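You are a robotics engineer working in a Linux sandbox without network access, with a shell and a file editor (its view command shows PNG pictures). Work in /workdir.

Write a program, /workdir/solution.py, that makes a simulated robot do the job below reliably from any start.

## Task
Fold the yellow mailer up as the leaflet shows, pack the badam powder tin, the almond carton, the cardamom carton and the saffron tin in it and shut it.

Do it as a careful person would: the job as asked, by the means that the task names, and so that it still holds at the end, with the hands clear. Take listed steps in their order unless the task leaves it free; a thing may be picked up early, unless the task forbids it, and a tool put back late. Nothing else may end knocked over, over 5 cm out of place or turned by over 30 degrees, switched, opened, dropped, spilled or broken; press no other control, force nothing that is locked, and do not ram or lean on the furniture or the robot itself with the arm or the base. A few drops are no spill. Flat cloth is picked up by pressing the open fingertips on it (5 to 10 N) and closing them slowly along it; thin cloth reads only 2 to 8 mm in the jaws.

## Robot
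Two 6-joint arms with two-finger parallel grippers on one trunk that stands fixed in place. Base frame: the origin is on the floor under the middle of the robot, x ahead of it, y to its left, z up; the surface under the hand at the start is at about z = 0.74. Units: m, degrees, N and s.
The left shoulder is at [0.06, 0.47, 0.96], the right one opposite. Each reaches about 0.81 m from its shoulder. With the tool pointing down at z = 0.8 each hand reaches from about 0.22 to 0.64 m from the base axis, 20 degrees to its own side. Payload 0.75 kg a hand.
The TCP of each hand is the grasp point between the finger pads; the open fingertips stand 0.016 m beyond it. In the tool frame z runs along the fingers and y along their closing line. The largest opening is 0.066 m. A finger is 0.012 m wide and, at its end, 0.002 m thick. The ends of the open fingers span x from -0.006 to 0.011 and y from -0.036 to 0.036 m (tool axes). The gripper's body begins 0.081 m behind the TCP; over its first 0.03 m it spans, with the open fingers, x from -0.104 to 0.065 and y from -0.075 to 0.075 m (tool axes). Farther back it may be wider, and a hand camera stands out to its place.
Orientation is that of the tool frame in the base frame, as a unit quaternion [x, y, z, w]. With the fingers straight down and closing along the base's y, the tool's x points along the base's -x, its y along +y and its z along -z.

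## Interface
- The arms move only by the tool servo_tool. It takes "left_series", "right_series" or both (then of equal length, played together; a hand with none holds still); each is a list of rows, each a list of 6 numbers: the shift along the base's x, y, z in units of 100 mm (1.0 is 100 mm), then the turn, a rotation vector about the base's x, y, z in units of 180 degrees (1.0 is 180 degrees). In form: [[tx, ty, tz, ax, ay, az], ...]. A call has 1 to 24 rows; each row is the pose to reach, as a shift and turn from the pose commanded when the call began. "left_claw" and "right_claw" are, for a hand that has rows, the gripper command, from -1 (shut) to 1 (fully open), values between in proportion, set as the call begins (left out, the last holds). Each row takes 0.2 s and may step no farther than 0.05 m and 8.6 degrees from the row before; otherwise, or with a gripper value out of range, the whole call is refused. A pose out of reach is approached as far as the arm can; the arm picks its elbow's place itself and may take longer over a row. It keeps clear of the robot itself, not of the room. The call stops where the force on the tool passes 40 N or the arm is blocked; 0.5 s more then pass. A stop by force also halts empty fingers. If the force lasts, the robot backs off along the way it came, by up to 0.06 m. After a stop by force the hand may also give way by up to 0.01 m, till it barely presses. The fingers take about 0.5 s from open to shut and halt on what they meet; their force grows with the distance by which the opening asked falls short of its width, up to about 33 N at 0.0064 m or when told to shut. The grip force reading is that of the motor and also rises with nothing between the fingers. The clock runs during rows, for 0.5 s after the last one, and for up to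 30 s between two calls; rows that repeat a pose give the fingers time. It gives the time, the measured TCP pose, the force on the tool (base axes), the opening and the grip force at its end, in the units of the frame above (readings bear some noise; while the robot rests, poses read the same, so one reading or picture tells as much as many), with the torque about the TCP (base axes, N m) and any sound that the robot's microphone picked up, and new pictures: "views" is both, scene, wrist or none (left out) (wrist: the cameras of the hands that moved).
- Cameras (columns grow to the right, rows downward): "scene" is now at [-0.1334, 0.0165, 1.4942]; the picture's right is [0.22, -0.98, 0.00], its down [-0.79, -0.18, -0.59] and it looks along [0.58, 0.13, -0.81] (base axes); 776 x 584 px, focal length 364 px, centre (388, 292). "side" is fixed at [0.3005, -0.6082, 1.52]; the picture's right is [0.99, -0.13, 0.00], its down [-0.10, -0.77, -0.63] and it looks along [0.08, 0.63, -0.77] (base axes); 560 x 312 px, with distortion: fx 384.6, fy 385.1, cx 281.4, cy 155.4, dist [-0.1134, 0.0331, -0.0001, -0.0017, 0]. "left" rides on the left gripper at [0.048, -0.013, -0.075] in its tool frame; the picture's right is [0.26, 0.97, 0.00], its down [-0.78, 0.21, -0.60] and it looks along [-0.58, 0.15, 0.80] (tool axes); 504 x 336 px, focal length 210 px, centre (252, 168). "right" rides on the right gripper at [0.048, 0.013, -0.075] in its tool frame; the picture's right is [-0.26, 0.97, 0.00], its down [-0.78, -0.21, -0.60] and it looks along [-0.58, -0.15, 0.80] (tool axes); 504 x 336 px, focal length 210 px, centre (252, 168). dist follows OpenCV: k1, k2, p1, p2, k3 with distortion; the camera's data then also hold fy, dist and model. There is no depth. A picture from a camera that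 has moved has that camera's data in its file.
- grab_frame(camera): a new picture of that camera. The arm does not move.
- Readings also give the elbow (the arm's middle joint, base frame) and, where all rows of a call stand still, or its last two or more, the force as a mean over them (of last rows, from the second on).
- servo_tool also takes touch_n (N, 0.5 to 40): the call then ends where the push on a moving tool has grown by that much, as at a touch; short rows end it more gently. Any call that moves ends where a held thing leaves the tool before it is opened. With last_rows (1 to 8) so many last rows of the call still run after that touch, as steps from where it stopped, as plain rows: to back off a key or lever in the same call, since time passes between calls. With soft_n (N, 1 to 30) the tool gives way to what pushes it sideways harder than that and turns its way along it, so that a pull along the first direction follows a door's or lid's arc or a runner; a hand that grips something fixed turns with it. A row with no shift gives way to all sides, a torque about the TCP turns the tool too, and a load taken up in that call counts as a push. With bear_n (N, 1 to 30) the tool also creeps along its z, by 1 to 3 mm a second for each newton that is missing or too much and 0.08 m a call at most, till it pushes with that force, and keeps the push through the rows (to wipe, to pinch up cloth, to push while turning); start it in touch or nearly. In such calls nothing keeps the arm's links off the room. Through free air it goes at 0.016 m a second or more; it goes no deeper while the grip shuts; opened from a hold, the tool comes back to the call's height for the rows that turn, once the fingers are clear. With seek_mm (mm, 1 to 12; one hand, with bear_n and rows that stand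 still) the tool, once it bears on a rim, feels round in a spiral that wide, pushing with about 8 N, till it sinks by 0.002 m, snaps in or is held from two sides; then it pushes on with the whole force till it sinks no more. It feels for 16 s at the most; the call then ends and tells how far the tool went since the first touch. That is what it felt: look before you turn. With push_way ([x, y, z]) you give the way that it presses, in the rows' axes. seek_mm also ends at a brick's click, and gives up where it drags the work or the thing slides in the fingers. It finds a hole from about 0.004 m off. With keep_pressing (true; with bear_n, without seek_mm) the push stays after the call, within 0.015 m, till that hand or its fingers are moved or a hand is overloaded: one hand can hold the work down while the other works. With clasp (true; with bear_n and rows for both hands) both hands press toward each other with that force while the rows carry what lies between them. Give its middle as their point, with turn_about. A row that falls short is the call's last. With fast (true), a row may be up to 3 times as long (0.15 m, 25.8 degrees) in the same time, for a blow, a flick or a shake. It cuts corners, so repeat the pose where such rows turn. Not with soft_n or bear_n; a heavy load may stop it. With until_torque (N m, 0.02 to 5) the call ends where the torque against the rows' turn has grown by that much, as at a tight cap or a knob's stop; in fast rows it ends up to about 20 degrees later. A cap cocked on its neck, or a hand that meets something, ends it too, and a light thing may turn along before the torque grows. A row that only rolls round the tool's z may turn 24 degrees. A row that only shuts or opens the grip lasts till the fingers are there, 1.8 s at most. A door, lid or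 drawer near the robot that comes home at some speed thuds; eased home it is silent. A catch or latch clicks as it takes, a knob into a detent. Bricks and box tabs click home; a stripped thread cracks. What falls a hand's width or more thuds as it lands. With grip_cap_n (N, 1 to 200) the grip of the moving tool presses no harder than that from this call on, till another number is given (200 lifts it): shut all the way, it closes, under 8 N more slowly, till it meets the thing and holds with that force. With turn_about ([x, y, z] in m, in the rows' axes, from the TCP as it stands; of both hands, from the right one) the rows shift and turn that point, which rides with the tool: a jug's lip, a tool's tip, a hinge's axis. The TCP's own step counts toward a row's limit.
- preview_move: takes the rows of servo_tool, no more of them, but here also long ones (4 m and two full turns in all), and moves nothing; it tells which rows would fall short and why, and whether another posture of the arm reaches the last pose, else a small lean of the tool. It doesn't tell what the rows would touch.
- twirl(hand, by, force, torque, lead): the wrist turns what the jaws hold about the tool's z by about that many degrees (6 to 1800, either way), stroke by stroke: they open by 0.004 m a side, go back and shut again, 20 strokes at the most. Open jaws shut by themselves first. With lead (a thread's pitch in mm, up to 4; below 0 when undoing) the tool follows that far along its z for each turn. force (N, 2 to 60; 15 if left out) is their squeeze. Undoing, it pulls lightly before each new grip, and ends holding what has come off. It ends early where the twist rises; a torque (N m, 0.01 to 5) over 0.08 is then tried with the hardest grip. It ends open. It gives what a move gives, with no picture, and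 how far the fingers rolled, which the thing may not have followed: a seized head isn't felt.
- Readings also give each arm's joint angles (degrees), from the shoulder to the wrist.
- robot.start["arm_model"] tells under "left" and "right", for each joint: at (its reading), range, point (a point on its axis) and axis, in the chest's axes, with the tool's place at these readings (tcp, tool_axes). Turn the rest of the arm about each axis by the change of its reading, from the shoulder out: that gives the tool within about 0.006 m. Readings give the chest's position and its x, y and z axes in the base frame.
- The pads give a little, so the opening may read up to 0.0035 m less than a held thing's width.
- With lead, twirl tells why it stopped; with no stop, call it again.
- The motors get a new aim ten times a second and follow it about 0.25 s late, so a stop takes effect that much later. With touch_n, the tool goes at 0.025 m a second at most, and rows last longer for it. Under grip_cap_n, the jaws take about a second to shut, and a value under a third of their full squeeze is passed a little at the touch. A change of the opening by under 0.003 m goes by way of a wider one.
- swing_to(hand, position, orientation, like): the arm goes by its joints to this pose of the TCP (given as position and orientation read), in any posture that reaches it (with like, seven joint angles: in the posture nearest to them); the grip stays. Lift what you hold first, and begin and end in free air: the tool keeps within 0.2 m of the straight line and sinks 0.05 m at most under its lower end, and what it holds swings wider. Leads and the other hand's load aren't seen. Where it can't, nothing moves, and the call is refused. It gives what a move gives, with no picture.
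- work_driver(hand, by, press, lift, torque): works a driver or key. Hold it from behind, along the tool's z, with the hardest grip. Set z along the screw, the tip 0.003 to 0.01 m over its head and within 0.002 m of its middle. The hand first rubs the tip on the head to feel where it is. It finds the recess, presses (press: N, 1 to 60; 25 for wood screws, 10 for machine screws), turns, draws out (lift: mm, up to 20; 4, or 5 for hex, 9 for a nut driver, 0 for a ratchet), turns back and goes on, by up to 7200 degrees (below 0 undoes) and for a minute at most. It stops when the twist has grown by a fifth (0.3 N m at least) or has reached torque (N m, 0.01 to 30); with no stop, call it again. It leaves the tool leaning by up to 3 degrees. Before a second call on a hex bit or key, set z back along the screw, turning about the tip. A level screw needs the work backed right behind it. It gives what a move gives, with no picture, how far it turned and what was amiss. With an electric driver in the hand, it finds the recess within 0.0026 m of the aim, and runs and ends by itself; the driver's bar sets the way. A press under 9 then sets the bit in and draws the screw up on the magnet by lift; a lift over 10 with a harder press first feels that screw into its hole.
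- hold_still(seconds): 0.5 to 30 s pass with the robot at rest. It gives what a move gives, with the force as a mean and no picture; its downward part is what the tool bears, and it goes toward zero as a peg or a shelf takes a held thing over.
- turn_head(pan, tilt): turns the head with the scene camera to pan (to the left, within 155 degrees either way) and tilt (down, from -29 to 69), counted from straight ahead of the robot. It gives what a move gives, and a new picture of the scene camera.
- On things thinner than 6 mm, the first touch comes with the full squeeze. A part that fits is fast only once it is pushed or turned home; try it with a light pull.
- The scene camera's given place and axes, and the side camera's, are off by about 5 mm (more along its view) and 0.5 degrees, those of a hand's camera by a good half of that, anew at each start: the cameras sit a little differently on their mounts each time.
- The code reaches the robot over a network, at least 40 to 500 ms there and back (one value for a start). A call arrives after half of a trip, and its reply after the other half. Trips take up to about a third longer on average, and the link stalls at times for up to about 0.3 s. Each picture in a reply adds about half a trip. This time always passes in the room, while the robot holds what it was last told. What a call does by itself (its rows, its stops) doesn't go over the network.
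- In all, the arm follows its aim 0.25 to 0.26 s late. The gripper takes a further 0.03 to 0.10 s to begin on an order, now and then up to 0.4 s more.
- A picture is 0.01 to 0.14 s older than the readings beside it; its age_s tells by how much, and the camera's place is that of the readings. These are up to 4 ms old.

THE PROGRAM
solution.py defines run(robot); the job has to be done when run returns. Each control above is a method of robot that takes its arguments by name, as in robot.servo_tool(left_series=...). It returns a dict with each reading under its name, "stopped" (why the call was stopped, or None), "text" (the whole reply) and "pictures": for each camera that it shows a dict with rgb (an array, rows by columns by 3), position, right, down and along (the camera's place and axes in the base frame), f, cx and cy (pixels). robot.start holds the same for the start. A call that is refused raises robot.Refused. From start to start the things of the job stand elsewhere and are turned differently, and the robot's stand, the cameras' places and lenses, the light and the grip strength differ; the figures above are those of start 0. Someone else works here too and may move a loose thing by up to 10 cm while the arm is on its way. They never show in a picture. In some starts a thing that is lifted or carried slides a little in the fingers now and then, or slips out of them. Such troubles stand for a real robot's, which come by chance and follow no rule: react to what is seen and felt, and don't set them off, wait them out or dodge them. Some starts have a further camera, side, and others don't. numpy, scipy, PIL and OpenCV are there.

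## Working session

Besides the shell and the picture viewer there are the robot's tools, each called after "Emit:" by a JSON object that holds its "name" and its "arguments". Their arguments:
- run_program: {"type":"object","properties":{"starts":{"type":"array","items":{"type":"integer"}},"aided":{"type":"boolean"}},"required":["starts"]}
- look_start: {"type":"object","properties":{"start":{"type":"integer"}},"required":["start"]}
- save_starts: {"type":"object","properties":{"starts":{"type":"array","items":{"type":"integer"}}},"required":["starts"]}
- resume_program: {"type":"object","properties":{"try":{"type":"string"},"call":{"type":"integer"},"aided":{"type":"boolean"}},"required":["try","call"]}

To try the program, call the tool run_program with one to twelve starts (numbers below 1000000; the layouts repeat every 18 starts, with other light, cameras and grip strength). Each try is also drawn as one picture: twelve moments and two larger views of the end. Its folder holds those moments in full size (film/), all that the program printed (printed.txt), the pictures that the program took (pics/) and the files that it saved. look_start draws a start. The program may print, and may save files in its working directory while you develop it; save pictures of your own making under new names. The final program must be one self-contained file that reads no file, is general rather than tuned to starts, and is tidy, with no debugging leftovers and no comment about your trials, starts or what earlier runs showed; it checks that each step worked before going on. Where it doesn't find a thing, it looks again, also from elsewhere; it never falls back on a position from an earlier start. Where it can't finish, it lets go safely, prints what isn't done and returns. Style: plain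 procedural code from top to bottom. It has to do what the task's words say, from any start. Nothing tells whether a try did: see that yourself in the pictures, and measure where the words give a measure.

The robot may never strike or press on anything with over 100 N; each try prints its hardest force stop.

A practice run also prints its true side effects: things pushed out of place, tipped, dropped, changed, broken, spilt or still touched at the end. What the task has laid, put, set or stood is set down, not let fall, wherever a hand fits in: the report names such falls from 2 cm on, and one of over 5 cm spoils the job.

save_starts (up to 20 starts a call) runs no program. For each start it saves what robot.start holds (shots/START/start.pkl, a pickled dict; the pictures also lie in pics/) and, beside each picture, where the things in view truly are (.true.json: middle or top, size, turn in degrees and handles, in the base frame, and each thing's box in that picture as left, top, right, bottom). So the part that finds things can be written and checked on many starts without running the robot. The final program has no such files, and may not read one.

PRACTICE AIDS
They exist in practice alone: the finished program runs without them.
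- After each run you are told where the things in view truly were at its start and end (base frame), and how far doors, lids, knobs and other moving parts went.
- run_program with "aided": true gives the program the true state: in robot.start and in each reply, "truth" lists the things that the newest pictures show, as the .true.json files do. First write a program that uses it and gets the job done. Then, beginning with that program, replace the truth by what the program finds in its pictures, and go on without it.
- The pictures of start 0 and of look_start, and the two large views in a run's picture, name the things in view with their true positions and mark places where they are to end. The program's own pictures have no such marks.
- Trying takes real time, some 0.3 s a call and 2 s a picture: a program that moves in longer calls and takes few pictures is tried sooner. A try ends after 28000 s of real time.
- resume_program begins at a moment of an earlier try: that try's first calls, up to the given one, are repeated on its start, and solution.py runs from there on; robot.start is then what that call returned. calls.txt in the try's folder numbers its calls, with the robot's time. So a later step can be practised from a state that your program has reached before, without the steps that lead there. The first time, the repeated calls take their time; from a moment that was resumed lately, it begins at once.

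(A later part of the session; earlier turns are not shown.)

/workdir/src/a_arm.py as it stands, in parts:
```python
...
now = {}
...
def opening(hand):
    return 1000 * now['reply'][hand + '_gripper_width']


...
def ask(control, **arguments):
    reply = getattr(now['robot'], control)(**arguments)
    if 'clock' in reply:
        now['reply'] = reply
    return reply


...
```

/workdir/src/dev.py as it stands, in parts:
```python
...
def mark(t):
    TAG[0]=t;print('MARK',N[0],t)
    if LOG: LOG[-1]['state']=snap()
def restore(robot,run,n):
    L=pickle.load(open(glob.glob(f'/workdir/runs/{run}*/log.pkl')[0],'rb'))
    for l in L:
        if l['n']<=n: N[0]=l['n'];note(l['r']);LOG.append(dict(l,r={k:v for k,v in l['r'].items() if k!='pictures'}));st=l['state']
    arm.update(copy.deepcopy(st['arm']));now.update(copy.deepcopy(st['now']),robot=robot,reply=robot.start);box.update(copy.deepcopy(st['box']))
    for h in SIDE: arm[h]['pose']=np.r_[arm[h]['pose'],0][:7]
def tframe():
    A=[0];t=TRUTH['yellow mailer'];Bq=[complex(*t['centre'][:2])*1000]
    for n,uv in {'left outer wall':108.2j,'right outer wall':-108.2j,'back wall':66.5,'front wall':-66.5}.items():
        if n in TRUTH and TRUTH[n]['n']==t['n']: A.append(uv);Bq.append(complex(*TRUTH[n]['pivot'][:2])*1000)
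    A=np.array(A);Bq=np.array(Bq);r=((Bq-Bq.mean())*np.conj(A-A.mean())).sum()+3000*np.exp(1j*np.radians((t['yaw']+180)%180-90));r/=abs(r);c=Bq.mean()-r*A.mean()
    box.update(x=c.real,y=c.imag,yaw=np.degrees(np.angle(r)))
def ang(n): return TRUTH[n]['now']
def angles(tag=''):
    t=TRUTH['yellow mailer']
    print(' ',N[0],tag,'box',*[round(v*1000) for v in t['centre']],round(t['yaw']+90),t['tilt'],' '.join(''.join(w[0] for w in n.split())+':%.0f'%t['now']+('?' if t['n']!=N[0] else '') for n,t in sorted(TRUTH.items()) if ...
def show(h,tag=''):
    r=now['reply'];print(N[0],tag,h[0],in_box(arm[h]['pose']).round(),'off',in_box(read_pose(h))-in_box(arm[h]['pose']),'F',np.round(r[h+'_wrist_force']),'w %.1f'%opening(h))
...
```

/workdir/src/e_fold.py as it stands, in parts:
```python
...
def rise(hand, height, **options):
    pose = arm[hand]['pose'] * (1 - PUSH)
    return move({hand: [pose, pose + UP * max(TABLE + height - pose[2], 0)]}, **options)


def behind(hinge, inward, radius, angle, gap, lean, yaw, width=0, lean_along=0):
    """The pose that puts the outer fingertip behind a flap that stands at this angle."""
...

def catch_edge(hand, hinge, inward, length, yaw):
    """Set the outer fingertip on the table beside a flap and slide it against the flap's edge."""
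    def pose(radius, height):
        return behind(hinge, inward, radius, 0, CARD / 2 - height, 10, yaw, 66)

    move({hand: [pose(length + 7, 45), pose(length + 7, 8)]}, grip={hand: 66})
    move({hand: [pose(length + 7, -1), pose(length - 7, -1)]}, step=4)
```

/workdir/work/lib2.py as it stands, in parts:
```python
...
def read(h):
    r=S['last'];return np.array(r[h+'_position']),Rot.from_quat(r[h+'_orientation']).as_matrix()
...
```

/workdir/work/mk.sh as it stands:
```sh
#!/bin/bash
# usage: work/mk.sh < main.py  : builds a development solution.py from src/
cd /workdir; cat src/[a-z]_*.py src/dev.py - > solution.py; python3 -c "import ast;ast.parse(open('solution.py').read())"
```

```bash
cd /workdir; python3 - <<'E'
s=open('src/e_fold.py').read()
s=s[:s.index('def catch_edge')]
open('src/e_fold.py','w').write(s)
E
work/mk.sh <<'E'
def scoop(hand,H,length,yaw,cap,E,top=60):
    P=lambda r,a,h=0:behind(*H,r,a,1.4-h,8,yaw,66)
    tframe();move({hand: [P(length + 7,0,45), P(length + 7,0,8)]}, grip={hand: 66},grip_cap_n=200)
    move({hand: [P(length + 7,0,-1), P(length-1,0,-1)]}, step=4)
    move({hand:P(length-1,0,-1)},dwell=5,grip={hand:20},grip_cap_n=cap);print(E,cap,'w %.0f'%opening(hand),end=' | ')
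    for a,st in ((3,.6),(10,2),(20,3),(32,4),(45,4),(top,4)):
        move({hand:P(length-1,a)},step=st);print(a,ang(E),'w%.0f F%.0f'%(opening(hand),np.linalg.norm(now['reply'][hand+'_wrist_force'])),end=' | ')
        if opening(hand)<26: break
    ok=ang(E)>15
    move({hand:[P(length+10,a*.6)]},grip={hand:66},grip_cap_n=200);rise(hand,70);angles();return ok
def main(robot):
    restore(robot,'020',16);tframe();R='right';w=lambda t:ask('hold_still',seconds=t)
    for E,H,Ln in (('right lid wing',((200,-96.8),(0,1)),53.2),('right back ear',((85,-104.8),(0,1)),61.4),('right inner wall',((0,-176),(0,1)),62.3)):
      for cap in (1.5,1,2,3):
        if scoop(R,H,Ln,0,cap,E): break
    mark('scooped')
    P=lambda r,a,g=1.4,l=20:behind(*H,r,a,g,l,0,66)
    move({R:[P(85,40,0,45),P(72,8,0,45),P(48,12,0,45),P(46,40,0,45)]});angles()
    for a in (70,90,110,130,150,165,175): move({R:P(46,a,2 if a<100 else 5,20)},step=10);angles(a)
    show(R);w(10);angles('dwell');move({R:[P(46,a,3,20) for a in (150,120,90,60)]});angles('rel');w(10);angles('later')
    rise(R,100);mark('rolled')
E
```

```text
(no output)
```

Emit:
{"name": "resume_program", "arguments": {"try": "020_start1", "call": 16, "aided": true}}

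```text
start 1: the program ran to its end; ended at 234 s after 94 calls; force stops 1, the hardest at 40 N; side effects: gift box is still touched; gift box right roll is still touched; gift box right inner is still touched; picture: runs/027_start1/film.png
truly, at the start (base frame, m): yellow mailer middle [0.33, -0.029, 0.741], turned -90.0 degrees; badam powder tin middle [0.447, 0.238, 0.753], turned -17.0 degrees; yellow mailer inside top [0.334, -0.029, 0.743], turned -90.0 degrees; almond carton middle [0.295, 0.334, 0.75], turned -36.0 degrees; cardamom carton middle [0.445, -0.321, 0.749], turned 63.0 degrees; saffron tin middle [0.508, -0.227, 0.748], turned -90.0 degrees; yellow mailer left inner wall middle [0.331, 0.18, 0.741], turned to 0.0 degrees (shut 90.0, open 0.0); yellow mailer left wall top middle [0.331, 0.146, 0.741], turned to 0.0 degrees (shut 90.0, open 0.0); yellow mailer left outer wall middle [0.331, 0.111, 0.741], turned to 0.0 degrees (shut 90.0, open 0.0); yellow mailer left back ear middle [0.428, 0.105, 0.741], turned to 0.0 degrees (shut 90.0, open 0.0); yellow mailer right outer wall middle [0.33, -0.169, 0.741], turned to 0.0 degrees (shut 90.0, open 0.0); yellow mailer right wall top middle [0.33, -0.204, 0.741], turned to 0.0 degrees (shut 90.0, open 0.0); yellow mailer left front ear middle [0.234, 0.106, 0.741], turned to -0.0 degrees (shut 90.0, open 0.0); yellow mailer right front ear middle [0.233, -0.164, 0.741], turned to -0.0 degrees (shut 90.0, open 0.0); yellow mailer left lid wing middle [0.527, 0.091, 0.741], turned to 0.0 degrees (shut 90.0, open 0.0); yellow mailer right inner wall middle [0.33, -0.238, 0.741], turned to 0.0 degrees (shut 90.0, open 0.0)
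truly, at the end (base frame, m): yellow mailer middle [0.337, -0.026, 0.741], turned -85.0 degrees; badam powder tin middle [0.447, 0.238, 0.753], turned -17.0 degrees; yellow mailer inside top [0.341, -0.026, 0.743], turned -85.0 degrees; almond carton middle [0.295, 0.334, 0.75], turned -36.0 degrees; cardamom carton middle [0.445, -0.321, 0.749], turned 63.0 degrees; saffron tin middle [0.508, -0.227, 0.748], turned -90.0 degrees; yellow mailer right outer wall middle [0.347, -0.155, 0.765], turned to 48.0 degrees (shut 90.0, open 0.0); yellow mailer right wall top middle [0.349, -0.177, 0.792], turned to 16.8 degrees (shut 90.0, open 0.0); yellow mailer right inner wall middle [0.35, -0.19, 0.823], turned to 2.9 degrees (shut 90.0, open 0.0); yellow mailer left outer wall middle [0.326, 0.114, 0.742], turned to 0.0 degrees (shut 90.0, open 0.0); yellow mailer right back ear middle [0.444, -0.152, 0.748], turned to 12.1 degrees (shut 90.0, open 0.0); yellow mailer back wall middle [0.435, -0.018, 0.742], turned to 0.0 degrees (shut 90.0, open 0.0); yellow mailer right front ear middle [0.251, -0.168, 0.742], turned to 0.0 degrees (shut 90.0, open 0.0); yellow mailer front wall middle [0.24, -0.034, 0.742], turned to 0.0 degrees (shut 90.0, open 0.0); yellow mailer left wall top middle [0.324, 0.148, 0.742], turned to -0.0 degrees (shut 90.0, open 0.0); yellow mailer left back ear middle [0.423, 0.116, 0.742], turned to 0.0 degrees (shut 90.0, open 0.0)
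truly, parts that move: yellow mailer left inner wall turns from 90 (shut) to 0 (open) degrees: 0 at the start, 0 to 0 on the way, -0 at the end; yellow mailer left wall top turns from 90 (shut) to 0 (open) degrees: 0 at the start, 0 to 0 on the way, -0 at the end; yellow mailer left outer wall turns from 90 (shut) to 0 (open) degrees: 0 at the start, 0 to 0.1 on the way, 0 at the end; yellow mailer left back ear turns from 90 (shut) to 0 (open) degrees: 0 at the start, 0 to 0 on the way, 0 at the end; yellow mailer right outer wall turns from 90 (shut) to 0 (open) degrees: 0 at the start, 0 to 49.2 on the way, 48 at the end; yellow mailer right wall top turns from 90 (shut) to 0 (open) degrees: 0 at the start, 0 to 36.8 on the way, 16.8 at the end; yellow mailer left front ear turns from 90 (shut) to 0 (open) degrees: -0 at the start, -0 to -0 on the way, 0 at the end; yellow mailer right front ear turns from 90 (shut) to 0 (open) degrees: -0 at the start, -0 to -0 on the way, 0 at the end
right lid wing 1.5 w 62 | 3 2.1 w62 F10 | 10 0.9 w47 F16 | 20 0.9 w26 F9 |   24  box 331 -29 741 0 0 
right lid wing 1 w 63 | 3 3.9 w63 F24 | 10 5.2 w62 F11 | 20 7.6 w62 F9 | 32 0.3 w47 F6 | 45 0.3 w29 F27 | 60 0.3 w20 F28 |   35  box 332 -29 741 1 0 
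right lid wing 2 w 62 | 3 3.2 w59 F16 | 10 0.6 w49 F20 | 20 0.6 w25 F13 |   43  box 333 -28 741 2 0 
right lid wing 3 w 48 | 3 5.4 w48 F29 | 10 6.4 w48 F9 | 20 0.5 w29 F8 | 32 0.5 w20 F9 |   52  box 335 -28 741 3 0 
right back ear 1.5 w 64 | 3 1.8 w64 F11 | 10 8.6 w64 F9 | 20 -0.0 w47 F7 | 32 0.0 w26 F7 |   61  box 335 -27 741 3 0 
right back ear 1 w 64 | 3 1.8 w64 F9 | 10 9.1 w64 F8 | 20 0.0 w54 F8 | 32 0.0 w33 F7 | 45 0.0 w18 F9 |   71  box 335 -27 741 3 0 
right back ear 2 w 64 | 3 2.5 w64 F10 | 10 9.7 w64 F9 | 20 0.1 w51 F7 | 32 0.1 w26 F9 | 45 0.1 w24 F8 |   81  box 336 -27 741 4 0 
right back ear 3 w 63 | 3 1.9 w63 F9 | 10 9.4 w59 F8 | 20 18.5 w58 F11 | 32 34.2 w55 F9 | 45 12.1 w38 F8 | 60 12.1 w21 F15 |   92  box 336 -27 741 4 0 rbe:12
right inner wall 1.5 w 64 | 3 -0.0 w64 F10 | 10 1.1 w64 F9 | 20 4.1 w64 F11 | 32 8.7 w64 F12 | 45 16.1 w64 F11 | 60 15.8 w64 F10 |   103  box 336 -27 741 4 0 rbe:12 riw:3 rwt:14
MARK 103 scooped
  104  box 336 -27 741 4 0 rbe:12 riw:7 row:5 rwt:22
  105 70 box 336 -27 741 4 0 rbe:12 riw:13 row:12 rwt:33
  106 90 box 336 -27 741 4 0 rbe:12 riw:13 row:20 rwt:34
  107 110 box 336 -27 741 4 0 rbe:12 riw:9 row:33 rwt:28
  108 130 box 336 -27 741 4 0 rbe:12 riw:4 row:44 rwt:17
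  109 150 box 336 -27 741 4 0 rbe:12 riw:3 row:49 rwt:16
110 STOP stopped in row 2 (right hand): the force on the tool passed its limit at 40 N (the reading
ERR stopped in row 2 (right hand): the force on the tool passed its limit at 40 N (the readings are from after the stop); the commanded pose is now the measured one
```

```bash
cd /workdir && ls && ls runs | tail -30 && wc -l src/*
```

```text
pics
runs
shots
solution.py
src
start0
work
002_start1
003_start1
004_start1
005_start1
006_start6
007_start1
008_start1
009_start1
010_start1
011_start1
012_start1
013_start1
014_start1
015_start1
016_start1
016_start13
016_start17
016_start22
017_start1
018_start1
019_start1
019_start13
020_start1
021_start1
022_start1
023_start1
024_start1
025_start1
026_start1
027_start1
  187 src/a_arm.py
  143 src/b_flat.py
   40 src/dev.py
   21 src/e_fold.py
  391 total
```

```bash
cd /workdir && cat src/a_arm.py src/b_flat.py src/e_fold.py src/dev.py work/mk.sh work/L.py work/geo.py work/mont.py
```

```text
import cv2
import numpy as np
from scipy.optimize import least_squares
from scipy.spatial.transform import Rotation

SIDE = {'left': 1, 'right': -1}
OTHER = {'left': 'right', 'right': 'left'}
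TABLE = 740.0
UPPER_ARM, FOREARM, HAND = np.array([59.6, 0, 300]), 300.0, 199.8
JOINT_STIFFNESS = np.array([130, 125, 200, 60, 60, 20])
TIP = np.array([2.5, 0, 16])
UP, PUSH = np.eye(7)[[2, 6]]
DOWN = np.diag([-1.0, 1, -1])
arm = {'left': {}, 'right': {}}
now = {}


class Failed(Exception):
    pass


def turn(vector):
    return cv2.Rodrigues(np.radians(np.asarray(vector, float)))[0]


def rx(a):
    return turn([a, 0, 0])


def ry(a):
    return turn([0, a, 0])


def rz(a):
    return turn([0, 0, a])


def turn_vector(R):
    return np.degrees(Rotation.from_matrix(R).as_rotvec())


def forward(hand, q):
    """TCP place and axes at the six joint angles, with each joint's point and axis."""
    s = SIDE[hand]
    shoulder = np.array([60, 470 * s, 960])
    R0 = rz(-s * q[0])
    R1 = R0 @ ry(q[1])
    R2 = R1 @ ry(q[2] - 90)
    R3 = R2 @ rx(-s * q[3])
    R = R3 @ ry(q[4]) @ rx(-s * q[5]) @ ry(90)
    elbow = shoulder + R1 @ UPPER_ARM
    wrist = elbow + FOREARM * R2[:, 0]
    points = np.array([shoulder, shoulder, elbow, wrist, wrist, wrist])
    axes = np.array([[0, 0, -s], R0[:, 1], R0[:, 1], -s * R2[:, 0], R3[:, 1], -s * R[:, 2]])
    return wrist + HAND * R[:, 2], R, points, axes


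def inverse(hand, p, R):
    """Joint angles for a TCP pose, or None beyond the arm's reach."""
    s = SIDE[hand]
    w = p - HAND * R[:, 2] - [60, 470 * s, 960]
    d, upper = np.linalg.norm(w), np.linalg.norm(UPPER_ARM)
    if d > upper + FOREARM - 1:
        return None
    heading = np.degrees(np.arctan2(w[1], w[0]))
    rise = np.degrees(np.arcsin(w[2] / d))
    a = np.degrees(np.arccos((upper ** 2 + d * d - FOREARM ** 2) / (2 * upper * d)))
    b = np.degrees(np.arccos((FOREARM ** 2 + d * d - upper ** 2) / (2 * FOREARM * d)))
    lift = 90 - rise - a - np.degrees(np.arctan2(UPPER_ARM[0], UPPER_ARM[2]))
    rest = (rz(heading) @ ry(b - rise)).T @ R @ ry(-90)
    roll, pitch, spin = Rotation.from_matrix(rest).as_euler('XYX', degrees=True)
    return np.array([-s * heading, lift, 90 + b - rise - lift, -s * roll, pitch, -s * spin])


def sag_and_friction(hand, q, push=0):
    """Degrees by which each joint gives under the arm's weight and a downward push, and by which it sticks."""
    p, R, points, axes = forward(hand, q)
    lever = 2.1 * (points[2] - points[1]) / 300 + (points[3] - points[2]) / 300 + 0.35 * R[:, 2]
    sag = axes @ np.cross(lever, [0, 0, -1]) * [0, 0.63, 0.25, 1.1, 0.1, 0]
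    give = np.degrees(np.cross(axes, p + R @ TIP - points)[:, 2] / 1000 * push / JOINT_STIFFNESS)
    return sag + give, [0.15, 0.4, 0.4, 0.13, 0.25, 0.17] + np.array([0, 0.45, 0, 0, 0, 0]) * abs(sag)


def true_tool(hand, q, errors=None):
    """Where the TCP really is at these joint readings."""
    errors = arm[hand]['errors'] if errors is None else errors
    p, R = forward(hand, q + errors[:6])[:2]
    return p + errors[6:9], R


def axes_of(pose):
    """A pose is the fingertips' x, y, z, the lean of the fingers along x and y, the yaw and the downward push."""
    return turn([pose[4], -pose[3], 0]) @ rz(pose[5]) @ DOWN


def joints_for(hand, pose):
    R, errors = axes_of(pose), arm[hand]['errors']
    q = inverse(hand, pose[:3] - R @ TIP - errors[6:9], R)
    if q is None:
        return None
    q = q - errors[:6]
    return q if max(abs(q[3]), abs(q[5])) < 173 and 8 < q[4] < 125 and q[1] < 70 else None


def read_joints(hand):
    reply = now['reply']
    R = Rotation.from_quat(reply[hand + '_orientation']).as_matrix()
    q = np.delete(reply[hand + '_joint angles'], 2)
    fine = inverse(hand, 1000 * np.array(reply[hand + '_position']), R)
    return fine if fine is not None and abs(fine - q).max() < 0.5 else q


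def read_pose(hand):
    p, R = true_tool(hand, read_joints(hand))
    z = R[:, 2]
    lean = z[:2] / max(np.hypot(*z[:2]), 1e-9) * np.degrees(np.arccos(min(-z[2], 1)))
    level = turn([lean[1], -lean[0], 0]).T @ R @ DOWN
    near = arm[hand]['pose'][5]
    yaw = (np.degrees(np.arctan2(level[1, 0], level[0, 0])) - near + 180) % 360 - 180 + near
    return np.r_[p + R @ TIP, lean, yaw, 0]


def opening(hand):
    return 1000 * now['reply'][hand + '_gripper_width']


def take_over(hand, droop=0):
    """Carry on from where the arm is."""
    q = read_joints(hand)
    arm[hand].update(pose=read_pose(hand), q=q, sent=forward(hand, q - droop)[:2])


def rows_through(paths, step, swing):
    """Commands that take the hands through their waypoints together, with sag and friction made up for."""
    rows = {hand: [] for hand in paths}
    for i in range(1, max(map(len, paths.values()))):
        legs = {hand: path[[min(i - 1, len(path) - 1), min(i, len(path) - 1)]] for hand, path in paths.items()}
        n = max(max(np.linalg.norm((b - a)[:3]) / step, np.linalg.norm((b - a)[3:]) / swing) for a, b in legs.values())
        for hand, (a, b) in legs.items():
            for pose in np.linspace(a, b, int(n) + 2)[1:]:
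                q = joints_for(hand, pose)
                if q is None:
                    raise Failed(f'the {hand} hand cannot reach {pose.round()}')
                last = rows[hand][-1] if rows[hand] else arm[hand]
                play = np.clip(last['play'] + (q - last['q']) / 0.15, -1, 1)
                sag, friction = sag_and_friction(hand, q, pose[6])
                rows[hand].append(dict(pose=pose, q=q, play=play, sent=forward(hand, q - sag + friction * play)[:2]))
                (p0, R0), (p1, R1) = last['sent'], rows[hand][-1]['sent']
                if np.linalg.norm(p1 - p0) > 49 or np.linalg.norm(turn_vector(R1 @ R0.T)) > 8.4:
                    return rows_through(paths, 0.8 * step, 0.8 * swing)
    return rows


def move(paths, step=30, swing=6, dwell=0, grip=None, views=None, **options):
    """Take the hands through their waypoints; grip maps a hand to its opening in mm."""
    rows = rows_through({hand: np.vstack([arm[hand]['pose'], path]) for hand, path in paths.items()}, step, swing)
    count = len(next(iter(rows.values()))) + dwell
    for part in np.array_split(np.arange(count), (count + 23) // 24):
        call = dict(options, views=views) if views and part[-1] == count - 1 else dict(options)
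        for hand in rows:
            p0, R0 = arm[hand]['sent']
            mine = [rows[hand][min(i, count - dwell - 1)] for i in part]
            call[hand + '_series'] = [np.r_[(row['sent'][0] - p0) / 100, turn_vector(row['sent'][1] @ R0.T) / 180].tolist() for row in mine]
            if grip and hand in grip:
                call[hand + '_claw'] = float(np.clip(grip[hand] / 33 - 1, -1, 1))
            arm[hand].update(mine[-1])
        reply = ask('servo_tool', **call)
        if reply['stopped'] or any('out of reach' in key for key in reply):
            for hand in SIDE if reply['stopped'] else rows:
                take_over(hand)
            raise Failed(reply['stopped'] or 'a pose was out of reach')


def ask(control, **arguments):
    reply = getattr(now['robot'], control)(**arguments)
    if 'clock' in reply:
        now['reply'] = reply
    return reply


def begin(robot):
    now.update(robot=robot, reply=robot.start)
    for hand in SIDE:
        arm[hand].update(errors=np.zeros(15), play=np.zeros(6), pose=np.zeros(7))
        take_over(hand, np.array([0, 1.0, 0.45, 0, 0, 0]))


CARD = 2.8
HALF_OUTLINE = [(-129, 12), (-129, 104), (-126.7, 106), (-124, 142.5), (-111, 166.2), (-70, 166.2), (-66.5, 167), (-66.5, 171.3),
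                (-62.8, 172), (-62.8, 178), (-60, 238.3), (-47, 238.3), (-46, 241), (-24, 241), (-23, 238.3)]
HALF_OUTLINE += [(-u, v) for u, v in HALF_OUTLINE[:1:-1]]
HALF_OUTLINE += [(129, 104), (133.3, 105), (141, 117.7), (160, 134.3), (186, 150), (233.5, 150), (252, 97), (259, 97), (260, 92), (295, 92),
                 (305, 89.2), (312.2, 82), (315, 72)]
OUTLINE = np.array(HALF_OUTLINE + [(u, -v) for u, v in HALF_OUTLINE[::-1]])
ERROR_SPREAD = np.array([1, 0.5, 0.5, 3.5, 3.5, 3.5, 12, 4, 2, 3, 3, 4, 0.3, 0.3, 0.3])
box = {}


def at(u, v, w, lean_u=0, lean_v=0, yaw=0):
    """A pose given in the mailer's frame."""
    R = rz(box['yaw'])
    return np.r_[R @ [u, v, w] + [box['x'], box['y'], TABLE], R[:2, :2] @ [lean_u, lean_v], yaw + box['yaw'], 0]


def on(hand, u, v, w, lean_u=0, lean_v=0, yaw=0):
    """A pose in the mailer's frame as written for the left side, mirrored for the right."""
    s = SIDE[hand]
    return at(u, s * v, w, lean_u, s * lean_v, s * yaw)


def in_box(point):
    return (point[..., :3] - [box['x'], box['y'], TABLE]) @ rz(box['yaw'])


def shifted(camera, change):
    return dict(camera, p=camera['p'] + change[:3], R=turn(change[3:]) @ camera['R'])


def view_of(name, reply):
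    """A picture with the camera's place as given; of a hand's camera, also its mount and the joints."""
    picture = reply['pictures'][name]
    camera = dict(name=name, rgb=picture['rgb'], f=picture['f'], centre=np.array([picture['cx'], picture['cy']]) - 0.5,
                  p=1000 * np.array(picture['position']), R=np.array([picture['right'], picture['down'], picture['along']]).T)
    if name in SIDE:
        q = read_joints(name)
        p, R = forward(name, q)[:2]
        camera.update(q=q, mount=((camera['p'] - p) @ R, R.T @ camera['R']))
        return mounted(camera, arm[name]['errors'])
    return shifted(camera, now.get('head error', np.zeros(6)))


def mounted(camera, errors):
    p, R = true_tool(camera['name'], camera['q'], errors)
    return dict(camera, p=p + R @ (camera['mount'][0] + errors[9:12]), R=R @ turn(errors[12:]) @ camera['mount'][1])


def project(camera, points):
    d = (points - camera['p']) @ camera['R']
    return d[..., :2] / np.maximum(d[..., 2:], 5) * camera['f'] + camera['centre']


def sample(image, pixels):
    pixels = np.asarray(pixels, np.float32)
    return cv2.remap(image, pixels[..., 0], pixels[..., 1], cv2.INTER_LINEAR)


def along_edges(corners, spacing):
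    """Points along an open polygon's longer edges, with their directions."""
    points, directions = [], []
    for a, b in zip(corners[:-1], corners[1:]):
        length = np.linalg.norm(b - a)
        n = max(int(length / spacing), 1) if length > 7.2 else 0
        points += [a + (i + 0.5) / n * (b - a) for i in range(n)]
        directions += [(b - a) / length] * n
    return np.array(points), np.array(directions)


def fit_camera(camera, reaches, stiffness):
    """Move a camera till the flat blank's outline lies on the edges between card and table."""
    flat, direction = along_edges(np.c_[OUTLINE, 0 * OUTLINE[:, 0]], 5)
    foot = flat @ rz(box['yaw']).T + [box['x'], box['y'], TABLE]
    direction = direction @ rz(box['yaw']).T
    rgb = camera['rgb'].astype(np.float32)
    light = rgb.sum(2) + 20
    warm = rgb[..., 0] - rgb[..., 2]
    green = cv2.GaussianBlur((rgb[..., 1] - rgb[..., 0]) / light, (0, 0), 1)
    total = np.zeros(6)
    for reach in reaches:
        moved = shifted(camera, total)
        pixel = project(moved, foot)
        normal = (project(moved, foot + direction) - pixel)[:, ::-1] * [1, -1]
        normal /= np.linalg.norm(normal, axis=1, keepdims=True)
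        upper = ((project(moved, foot + [0, 0, CARD]) - pixel) * normal).sum(1) > 0
        edge = foot + np.outer(upper, [0, 0, CARD])
        pixel = project(moved, edge)
        k = np.arange(-reach - 3, reach + 3.1, 0.5)
        line = pixel[:, None] + normal[:, None] * k[:, None]
        yellow, level = sample(warm / light, line), sample(warm, line)
        fall = level[:, 4:-8] - level[:, 8:-4]
        score = fall * ((yellow[:, :-12] > 0.12) & (yellow[:, 12:] < 0.05) & (sample(green, line)[:, 12:] > 0.025))
        best = score.argmax(1)
        good = (score.max(1) > 4) & ((foot - moved['p']) @ moved['R'][:, 2] > 30)
        weight = np.maximum(fall, 0) ** 2 * (abs(np.arange(fall.shape[1]) - best[:, None]) <= 4)
        found = pixel + normal * ((weight * k[6:-6]).sum(1) / (weight.sum(1) + 1e-9))[:, None]
        hold = np.maximum(stiffness, np.repeat([reach / 10 if reach > 10 else 0, 0], 3))

        def misfit(change):
            return np.r_[((project(shifted(camera, change), edge) - found) * normal).sum(1)[good], change * hold]

        fit = least_squares(misfit, total, loss='cauchy', f_scale=reach / 6)
        total = fit.x
    return total, fit.jac.T @ fit.jac, int((abs(fit.fun[:-6]) < 0.7).sum()), int(good.sum())


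def fit_arm(hand, sightings):
    """The joint offsets, shift of the arm and error of the camera's mount that explain the sightings."""
    def misfit(errors):
        parts = [errors / ERROR_SPREAD]
        for seen, weight in sightings:
            model = mounted(seen, errors)
            parts.append(weight @ np.r_[model['p'] - seen['p'], turn_vector(model['R'] @ seen['R'].T)])
        return np.concatenate(parts)

    fit = least_squares(misfit, arm[hand]['errors'], loss='soft_l1', x_scale=ERROR_SPREAD)
    arm[hand]['errors'] = fit.x
    return np.mean(abs(fit.fun[15:]))


def parked(hand):
    return np.array([330, 330 * SIDE[hand], 950, 0, 0, 0, 0])


def calibrate():
    stations = [(0, 200, 110, 0, 0, -90), (0, 150, 70, 0, 0, -45), (-60, 130, 70, 0, 0, 0), (0, 130, 60, 0, -40, 0), (-20, 150, 70, 25, 0, 0),
                (60, 130, 70, 0, -45, -90), (150, 130, 70, -20, -20, -90), (100, 150, 70, 0, 0, -135), (60, 140, 70, 0, -20, -180),
                (-70, 150, 60, 20, 0, -90)]
    sightings = {hand: [] for hand in SIDE}
    for station in stations:
        move({hand: on(hand, *station) for hand in SIDE}, dwell=1, views='wrist', grip=dict(left=66, right=66))
        for hand in SIDE:
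            camera = view_of(hand, now['reply'])
            change, information, close, found = fit_camera(camera, (40, 30, 20, 12, 8, 5, 4, 4), 0.05)
            if close > 40 and close > 0.6 * found:
                spread = np.linalg.inv(information) + np.diag(np.repeat([0.3, 0.05], 3) ** 2)
                sightings[hand].append((shifted(camera, change), np.linalg.cholesky(np.linalg.inv(spread)).T))
                chi = fit_arm(hand, sightings[hand])
    for hand in SIDE:
        print(hand, len(sightings[hand]), round(fit_arm(hand, sightings[hand]), 2), arm[hand]['errors'][:12])


def press(hand, pose, force=10):
    """Hold the card down with the shut fingers."""
    move({hand: [pose + 70 * UP, pose + 10 * UP]}, grip={hand: 0})
    move({hand: [pose - UP, pose - UP + force * PUSH]}, step=4, swing=2.5)


def rise(hand, height, **options):
    pose = arm[hand]['pose'] * (1 - PUSH)
    return move({hand: [pose, pose + UP * max(TABLE + height - pose[2], 0)]}, **options)


def behind(hinge, inward, radius, angle, gap, lean, yaw, width=0, lean_along=0):
    """The pose that puts the outer fingertip behind a flap that stands at this angle."""
    d = np.array([*inward, 0.0])
    up = np.array([0, 0, 1.0])
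    a, b = np.radians([angle, lean])
    tip = np.r_[hinge, CARD / 2] + radius * (up * np.sin(a) - d * np.cos(a)) - gap * (up * np.cos(a) + d * np.sin(a))
    middle = tip + (width / 2 + 1) * (d * np.cos(b) + up * np.sin(b))
    return at(*middle, *(lean * d[:2] + lean_along), yaw)


import pickle,glob,copy,time,traceback
np.set_printoptions(precision=1,suppress=True,linewidth=200)
LOG=[];TRUTH={};N=[0];_ask=ask;TAG=['']
def note(r):
    for t in r.get('truth') or []: TRUTH[t['name'].replace('yellow mailer ','')]=dict(t,n=N[0])
def snap(): return copy.deepcopy(dict(arm=arm,now={k:v for k,v in now.items() if k not in('robot','reply')},box=box))
def ask(control,**a):
    if LOG and LOG[-1]['n']==N[0]: LOG[-1].setdefault('after',snap())
    r=_ask(control,**a);N[0]+=1;note(r)
    for k in r:
        if not k.startswith(('left_','right_','chest','head','clock','stopped','text','pictures','truth','arm_model','stops so')) and 'joints allow' not in k: print(N[0],k,r[k])
    if r.get('stopped'): print(N[0],'STOP',r['stopped'][:90])
    LOG.append(dict(n=N[0],state=snap(),tag=TAG[0],r={k:v for k,v in r.items() if k!='arm_model'}))
    return r
def mark(t):
    TAG[0]=t;print('MARK',N[0],t)
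    if LOG: LOG[-1]['state']=snap()
def restore(robot,run,n):
    L=pickle.load(open(glob.glob(f'/workdir/runs/{run}*/log.pkl')[0],'rb'))
    for l in L:
        if l['n']<=n: N[0]=l['n'];note(l['r']);LOG.append(dict(l,r={k:v for k,v in l['r'].items() if k!='pictures'}));st=l['state']
    arm.update(copy.deepcopy(st['arm']));now.update(copy.deepcopy(st['now']),robot=robot,reply=robot.start);box.update(copy.deepcopy(st['box']))
    for h in SIDE: arm[h]['pose']=np.r_[arm[h]['pose'],0][:7]
def tframe():
    A=[0];t=TRUTH['yellow mailer'];Bq=[complex(*t['centre'][:2])*1000]
    for n,uv in {'left outer wall':108.2j,'right outer wall':-108.2j,'back wall':66.5,'front wall':-66.5}.items():
        if n in TRUTH and TRUTH[n]['n']==t['n']: A.append(uv);Bq.append(complex(*TRUTH[n]['pivot'][:2])*1000)
    A=np.array(A);Bq=np.array(Bq);r=((Bq-Bq.mean())*np.conj(A-A.mean())).sum()+3000*np.exp(1j*np.radians((t['yaw']+180)%180-90));r/=abs(r);c=Bq.mean()-r*A.mean()
    box.update(x=c.real,y=c.imag,yaw=np.degrees(np.angle(r)))
def ang(n): return TRUTH[n]['now']
def angles(tag=''):
    t=TRUTH['yellow mailer']
    print(' ',N[0],tag,'box',*[round(v*1000) for v in t['centre']],round(t['yaw']+90),t['tilt'],' '.join(''.join(w[0] for w in n.split())+':%.0f'%t['now']+('?' if t['n']!=N[0] else '') for n,t in sorted(TRUTH.items()) if abs(t.get('now',0))>1.9))
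def show(h,tag=''):
    r=now['reply'];print(N[0],tag,h[0],in_box(arm[h]['pose']).round(),'off',in_box(read_pose(h))-in_box(arm[h]['pose']),'F',np.round(r[h+'_wrist_force']),'w %.1f'%opening(h))
def run(robot):
    try: main(robot)
    except Failed as e: print('ERR',e)
    except Exception: print(traceback.format_exc()[-600:])
    finally: pickle.dump(LOG,open('log.pkl','wb'))
#!/bin/bash
# usage: work/mk.sh < main.py  : builds a development solution.py from src/
cd /workdir; cat src/[a-z]_*.py src/dev.py - > solution.py; python3 -c "import ast;ast.parse(open('solution.py').read())"
import glob,pickle,sys
for _f in sorted(glob.glob('/workdir/src/[a-z]_*.py')): exec(compile(open(_f).read(),_f,'exec'))
np.set_printoptions(precision=2,suppress=True,linewidth=200)
def load(run): return pickle.load(open(glob.glob(f'/workdir/runs/{run}'+('' if '_' in run else '_*')+'/log.pkl')[0],'rb'))
import json,pickle,numpy as np,cv2
np.set_printoptions(precision=4,suppress=True,linewidth=200)
def proj(c,P):
    d=P-np.array(c['position']);z=d@np.array(c['along']);x=d@np.array(c['right'])/z;y=d@np.array(c['down'])/z
    if 'dist' in c:
        k1,k2,p1,p2,k3=c['dist'];r=x*x+y*y;g=1+k1*r+k2*r*r
        x,y=x*g+2*p1*x*y+p2*(r+2*x*x),y*g+p1*(r+2*y*y)+2*p2*x*y
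    return np.stack([c['cx']+c['f']*x,c['cy']+c.get('fy',c['f'])*y],-1)
def truth(s):
    T={}
    for c in ['scene','left','right','side']:
        try:
            for t in json.load(open(f'/workdir/shots/{s}/pics/000_{c}.true.json'))['things']: T[t['name']]=t
        except FileNotFoundError: pass
    return T
if __name__=='__main__':
    P={}
    acc=0;wt=0;ref=None
    for s in [1]+list(range(18)):
        T=truth(s);m=T['yellow mailer'];c=np.array(m['centre']);a=np.radians(m['yaw']+90)
        R=np.array([[np.cos(a),-np.sin(a),0],[np.sin(a),np.cos(a),0],[0,0,1]])
        for n,t in T.items():
            if 'pivot' in t:P.setdefault(n,[]).append(np.r_[(t['pivot']-c)@R,(t['centre']-c)@R])
        st=pickle.load(open(f'shots/{s}/start.pkl','rb'))
        U,V=np.mgrid[0.35:-0.17:-0.0005,0.28:-0.28:-0.0005]
        W=np.stack([U,V,0*U+.002],-1)@R.T+c
        for cam in('scene','side'):
            cc=st['pictures'][cam]
            if cam=='side' and cc['f']/np.linalg.norm(cc['position']-c)<330: continue
            px=proj(cc,W).astype(np.float32)-.5
            im=cv2.remap(cc['rgb'],px[...,0],px[...,1],cv2.INTER_CUBIC).astype(np.float32)
            y=(im[...,0]-im[...,2])/(im.sum(2)+1);ok=((im[...,1]-im[...,0]>6)&(im[...,1]>45)|(im[...,1]-im[...,2]>8)&(im[...,1]>50))
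            ok=cv2.erode(cv2.morphologyEx(ok.astype(np.uint8),cv2.MORPH_CLOSE,np.ones((15,15))),np.ones((21,21)))
            y=np.clip((y+.1)/.4,0,1).astype(np.float32)
            if ref is None: ref=y;refok=ok
            else:
                M=np.eye(3,dtype=np.float32)
                sm=lambda x:cv2.resize(x,None,fx=.25,fy=.25,interpolation=cv2.INTER_AREA)
                _,M=cv2.findTransformECC(sm(ref),sm(y),M,cv2.MOTION_HOMOGRAPHY,(3,100,1e-6),sm(ok*cv2.erode(refok,np.ones((61,61)))),7)
                K=np.diag([4,4,1.]);M=K@M@np.linalg.inv(K)
                im=cv2.warpPerspective(im,M,y.shape[::-1],flags=cv2.WARP_INVERSE_MAP|1);ok=cv2.warpPerspective(ok,M,y.shape[::-1],flags=cv2.WARP_INVERSE_MAP)
            acc=acc+im*ok[...,None];wt=wt+ok.astype(float)
    for n in sorted(P):print(n[14:],len(P[n]),(np.mean(P[n],0)*1000).round(1))
    A=(acc/np.maximum(wt,1)[...,None]*1.5).clip(0,255).astype(np.uint8)
    cv2.imwrite('work/blank.png',A[...,::-1])
import sys
from PIL import Image
# usage: mont.py out cols scale rot files...
out,cols,sc,rot=sys.argv[1],int(sys.argv[2]),float(sys.argv[3]),int(sys.argv[4])
ims=[Image.open(f).convert('RGB').rotate(rot,expand=True) for f in sys.argv[5:]]
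ims=[i.resize((int(i.width*sc),int(i.height*sc)),Image.LANCZOS) for i in ims]
w=max(i.width for i in ims);h=max(i.height for i in ims)
W=Image.new('RGB',(w*cols,h*((len(ims)+cols-1)//cols)))
for k,i in enumerate(ims):W.paste(i,(k%cols*w,k//cols*h))
W.save(out)
```

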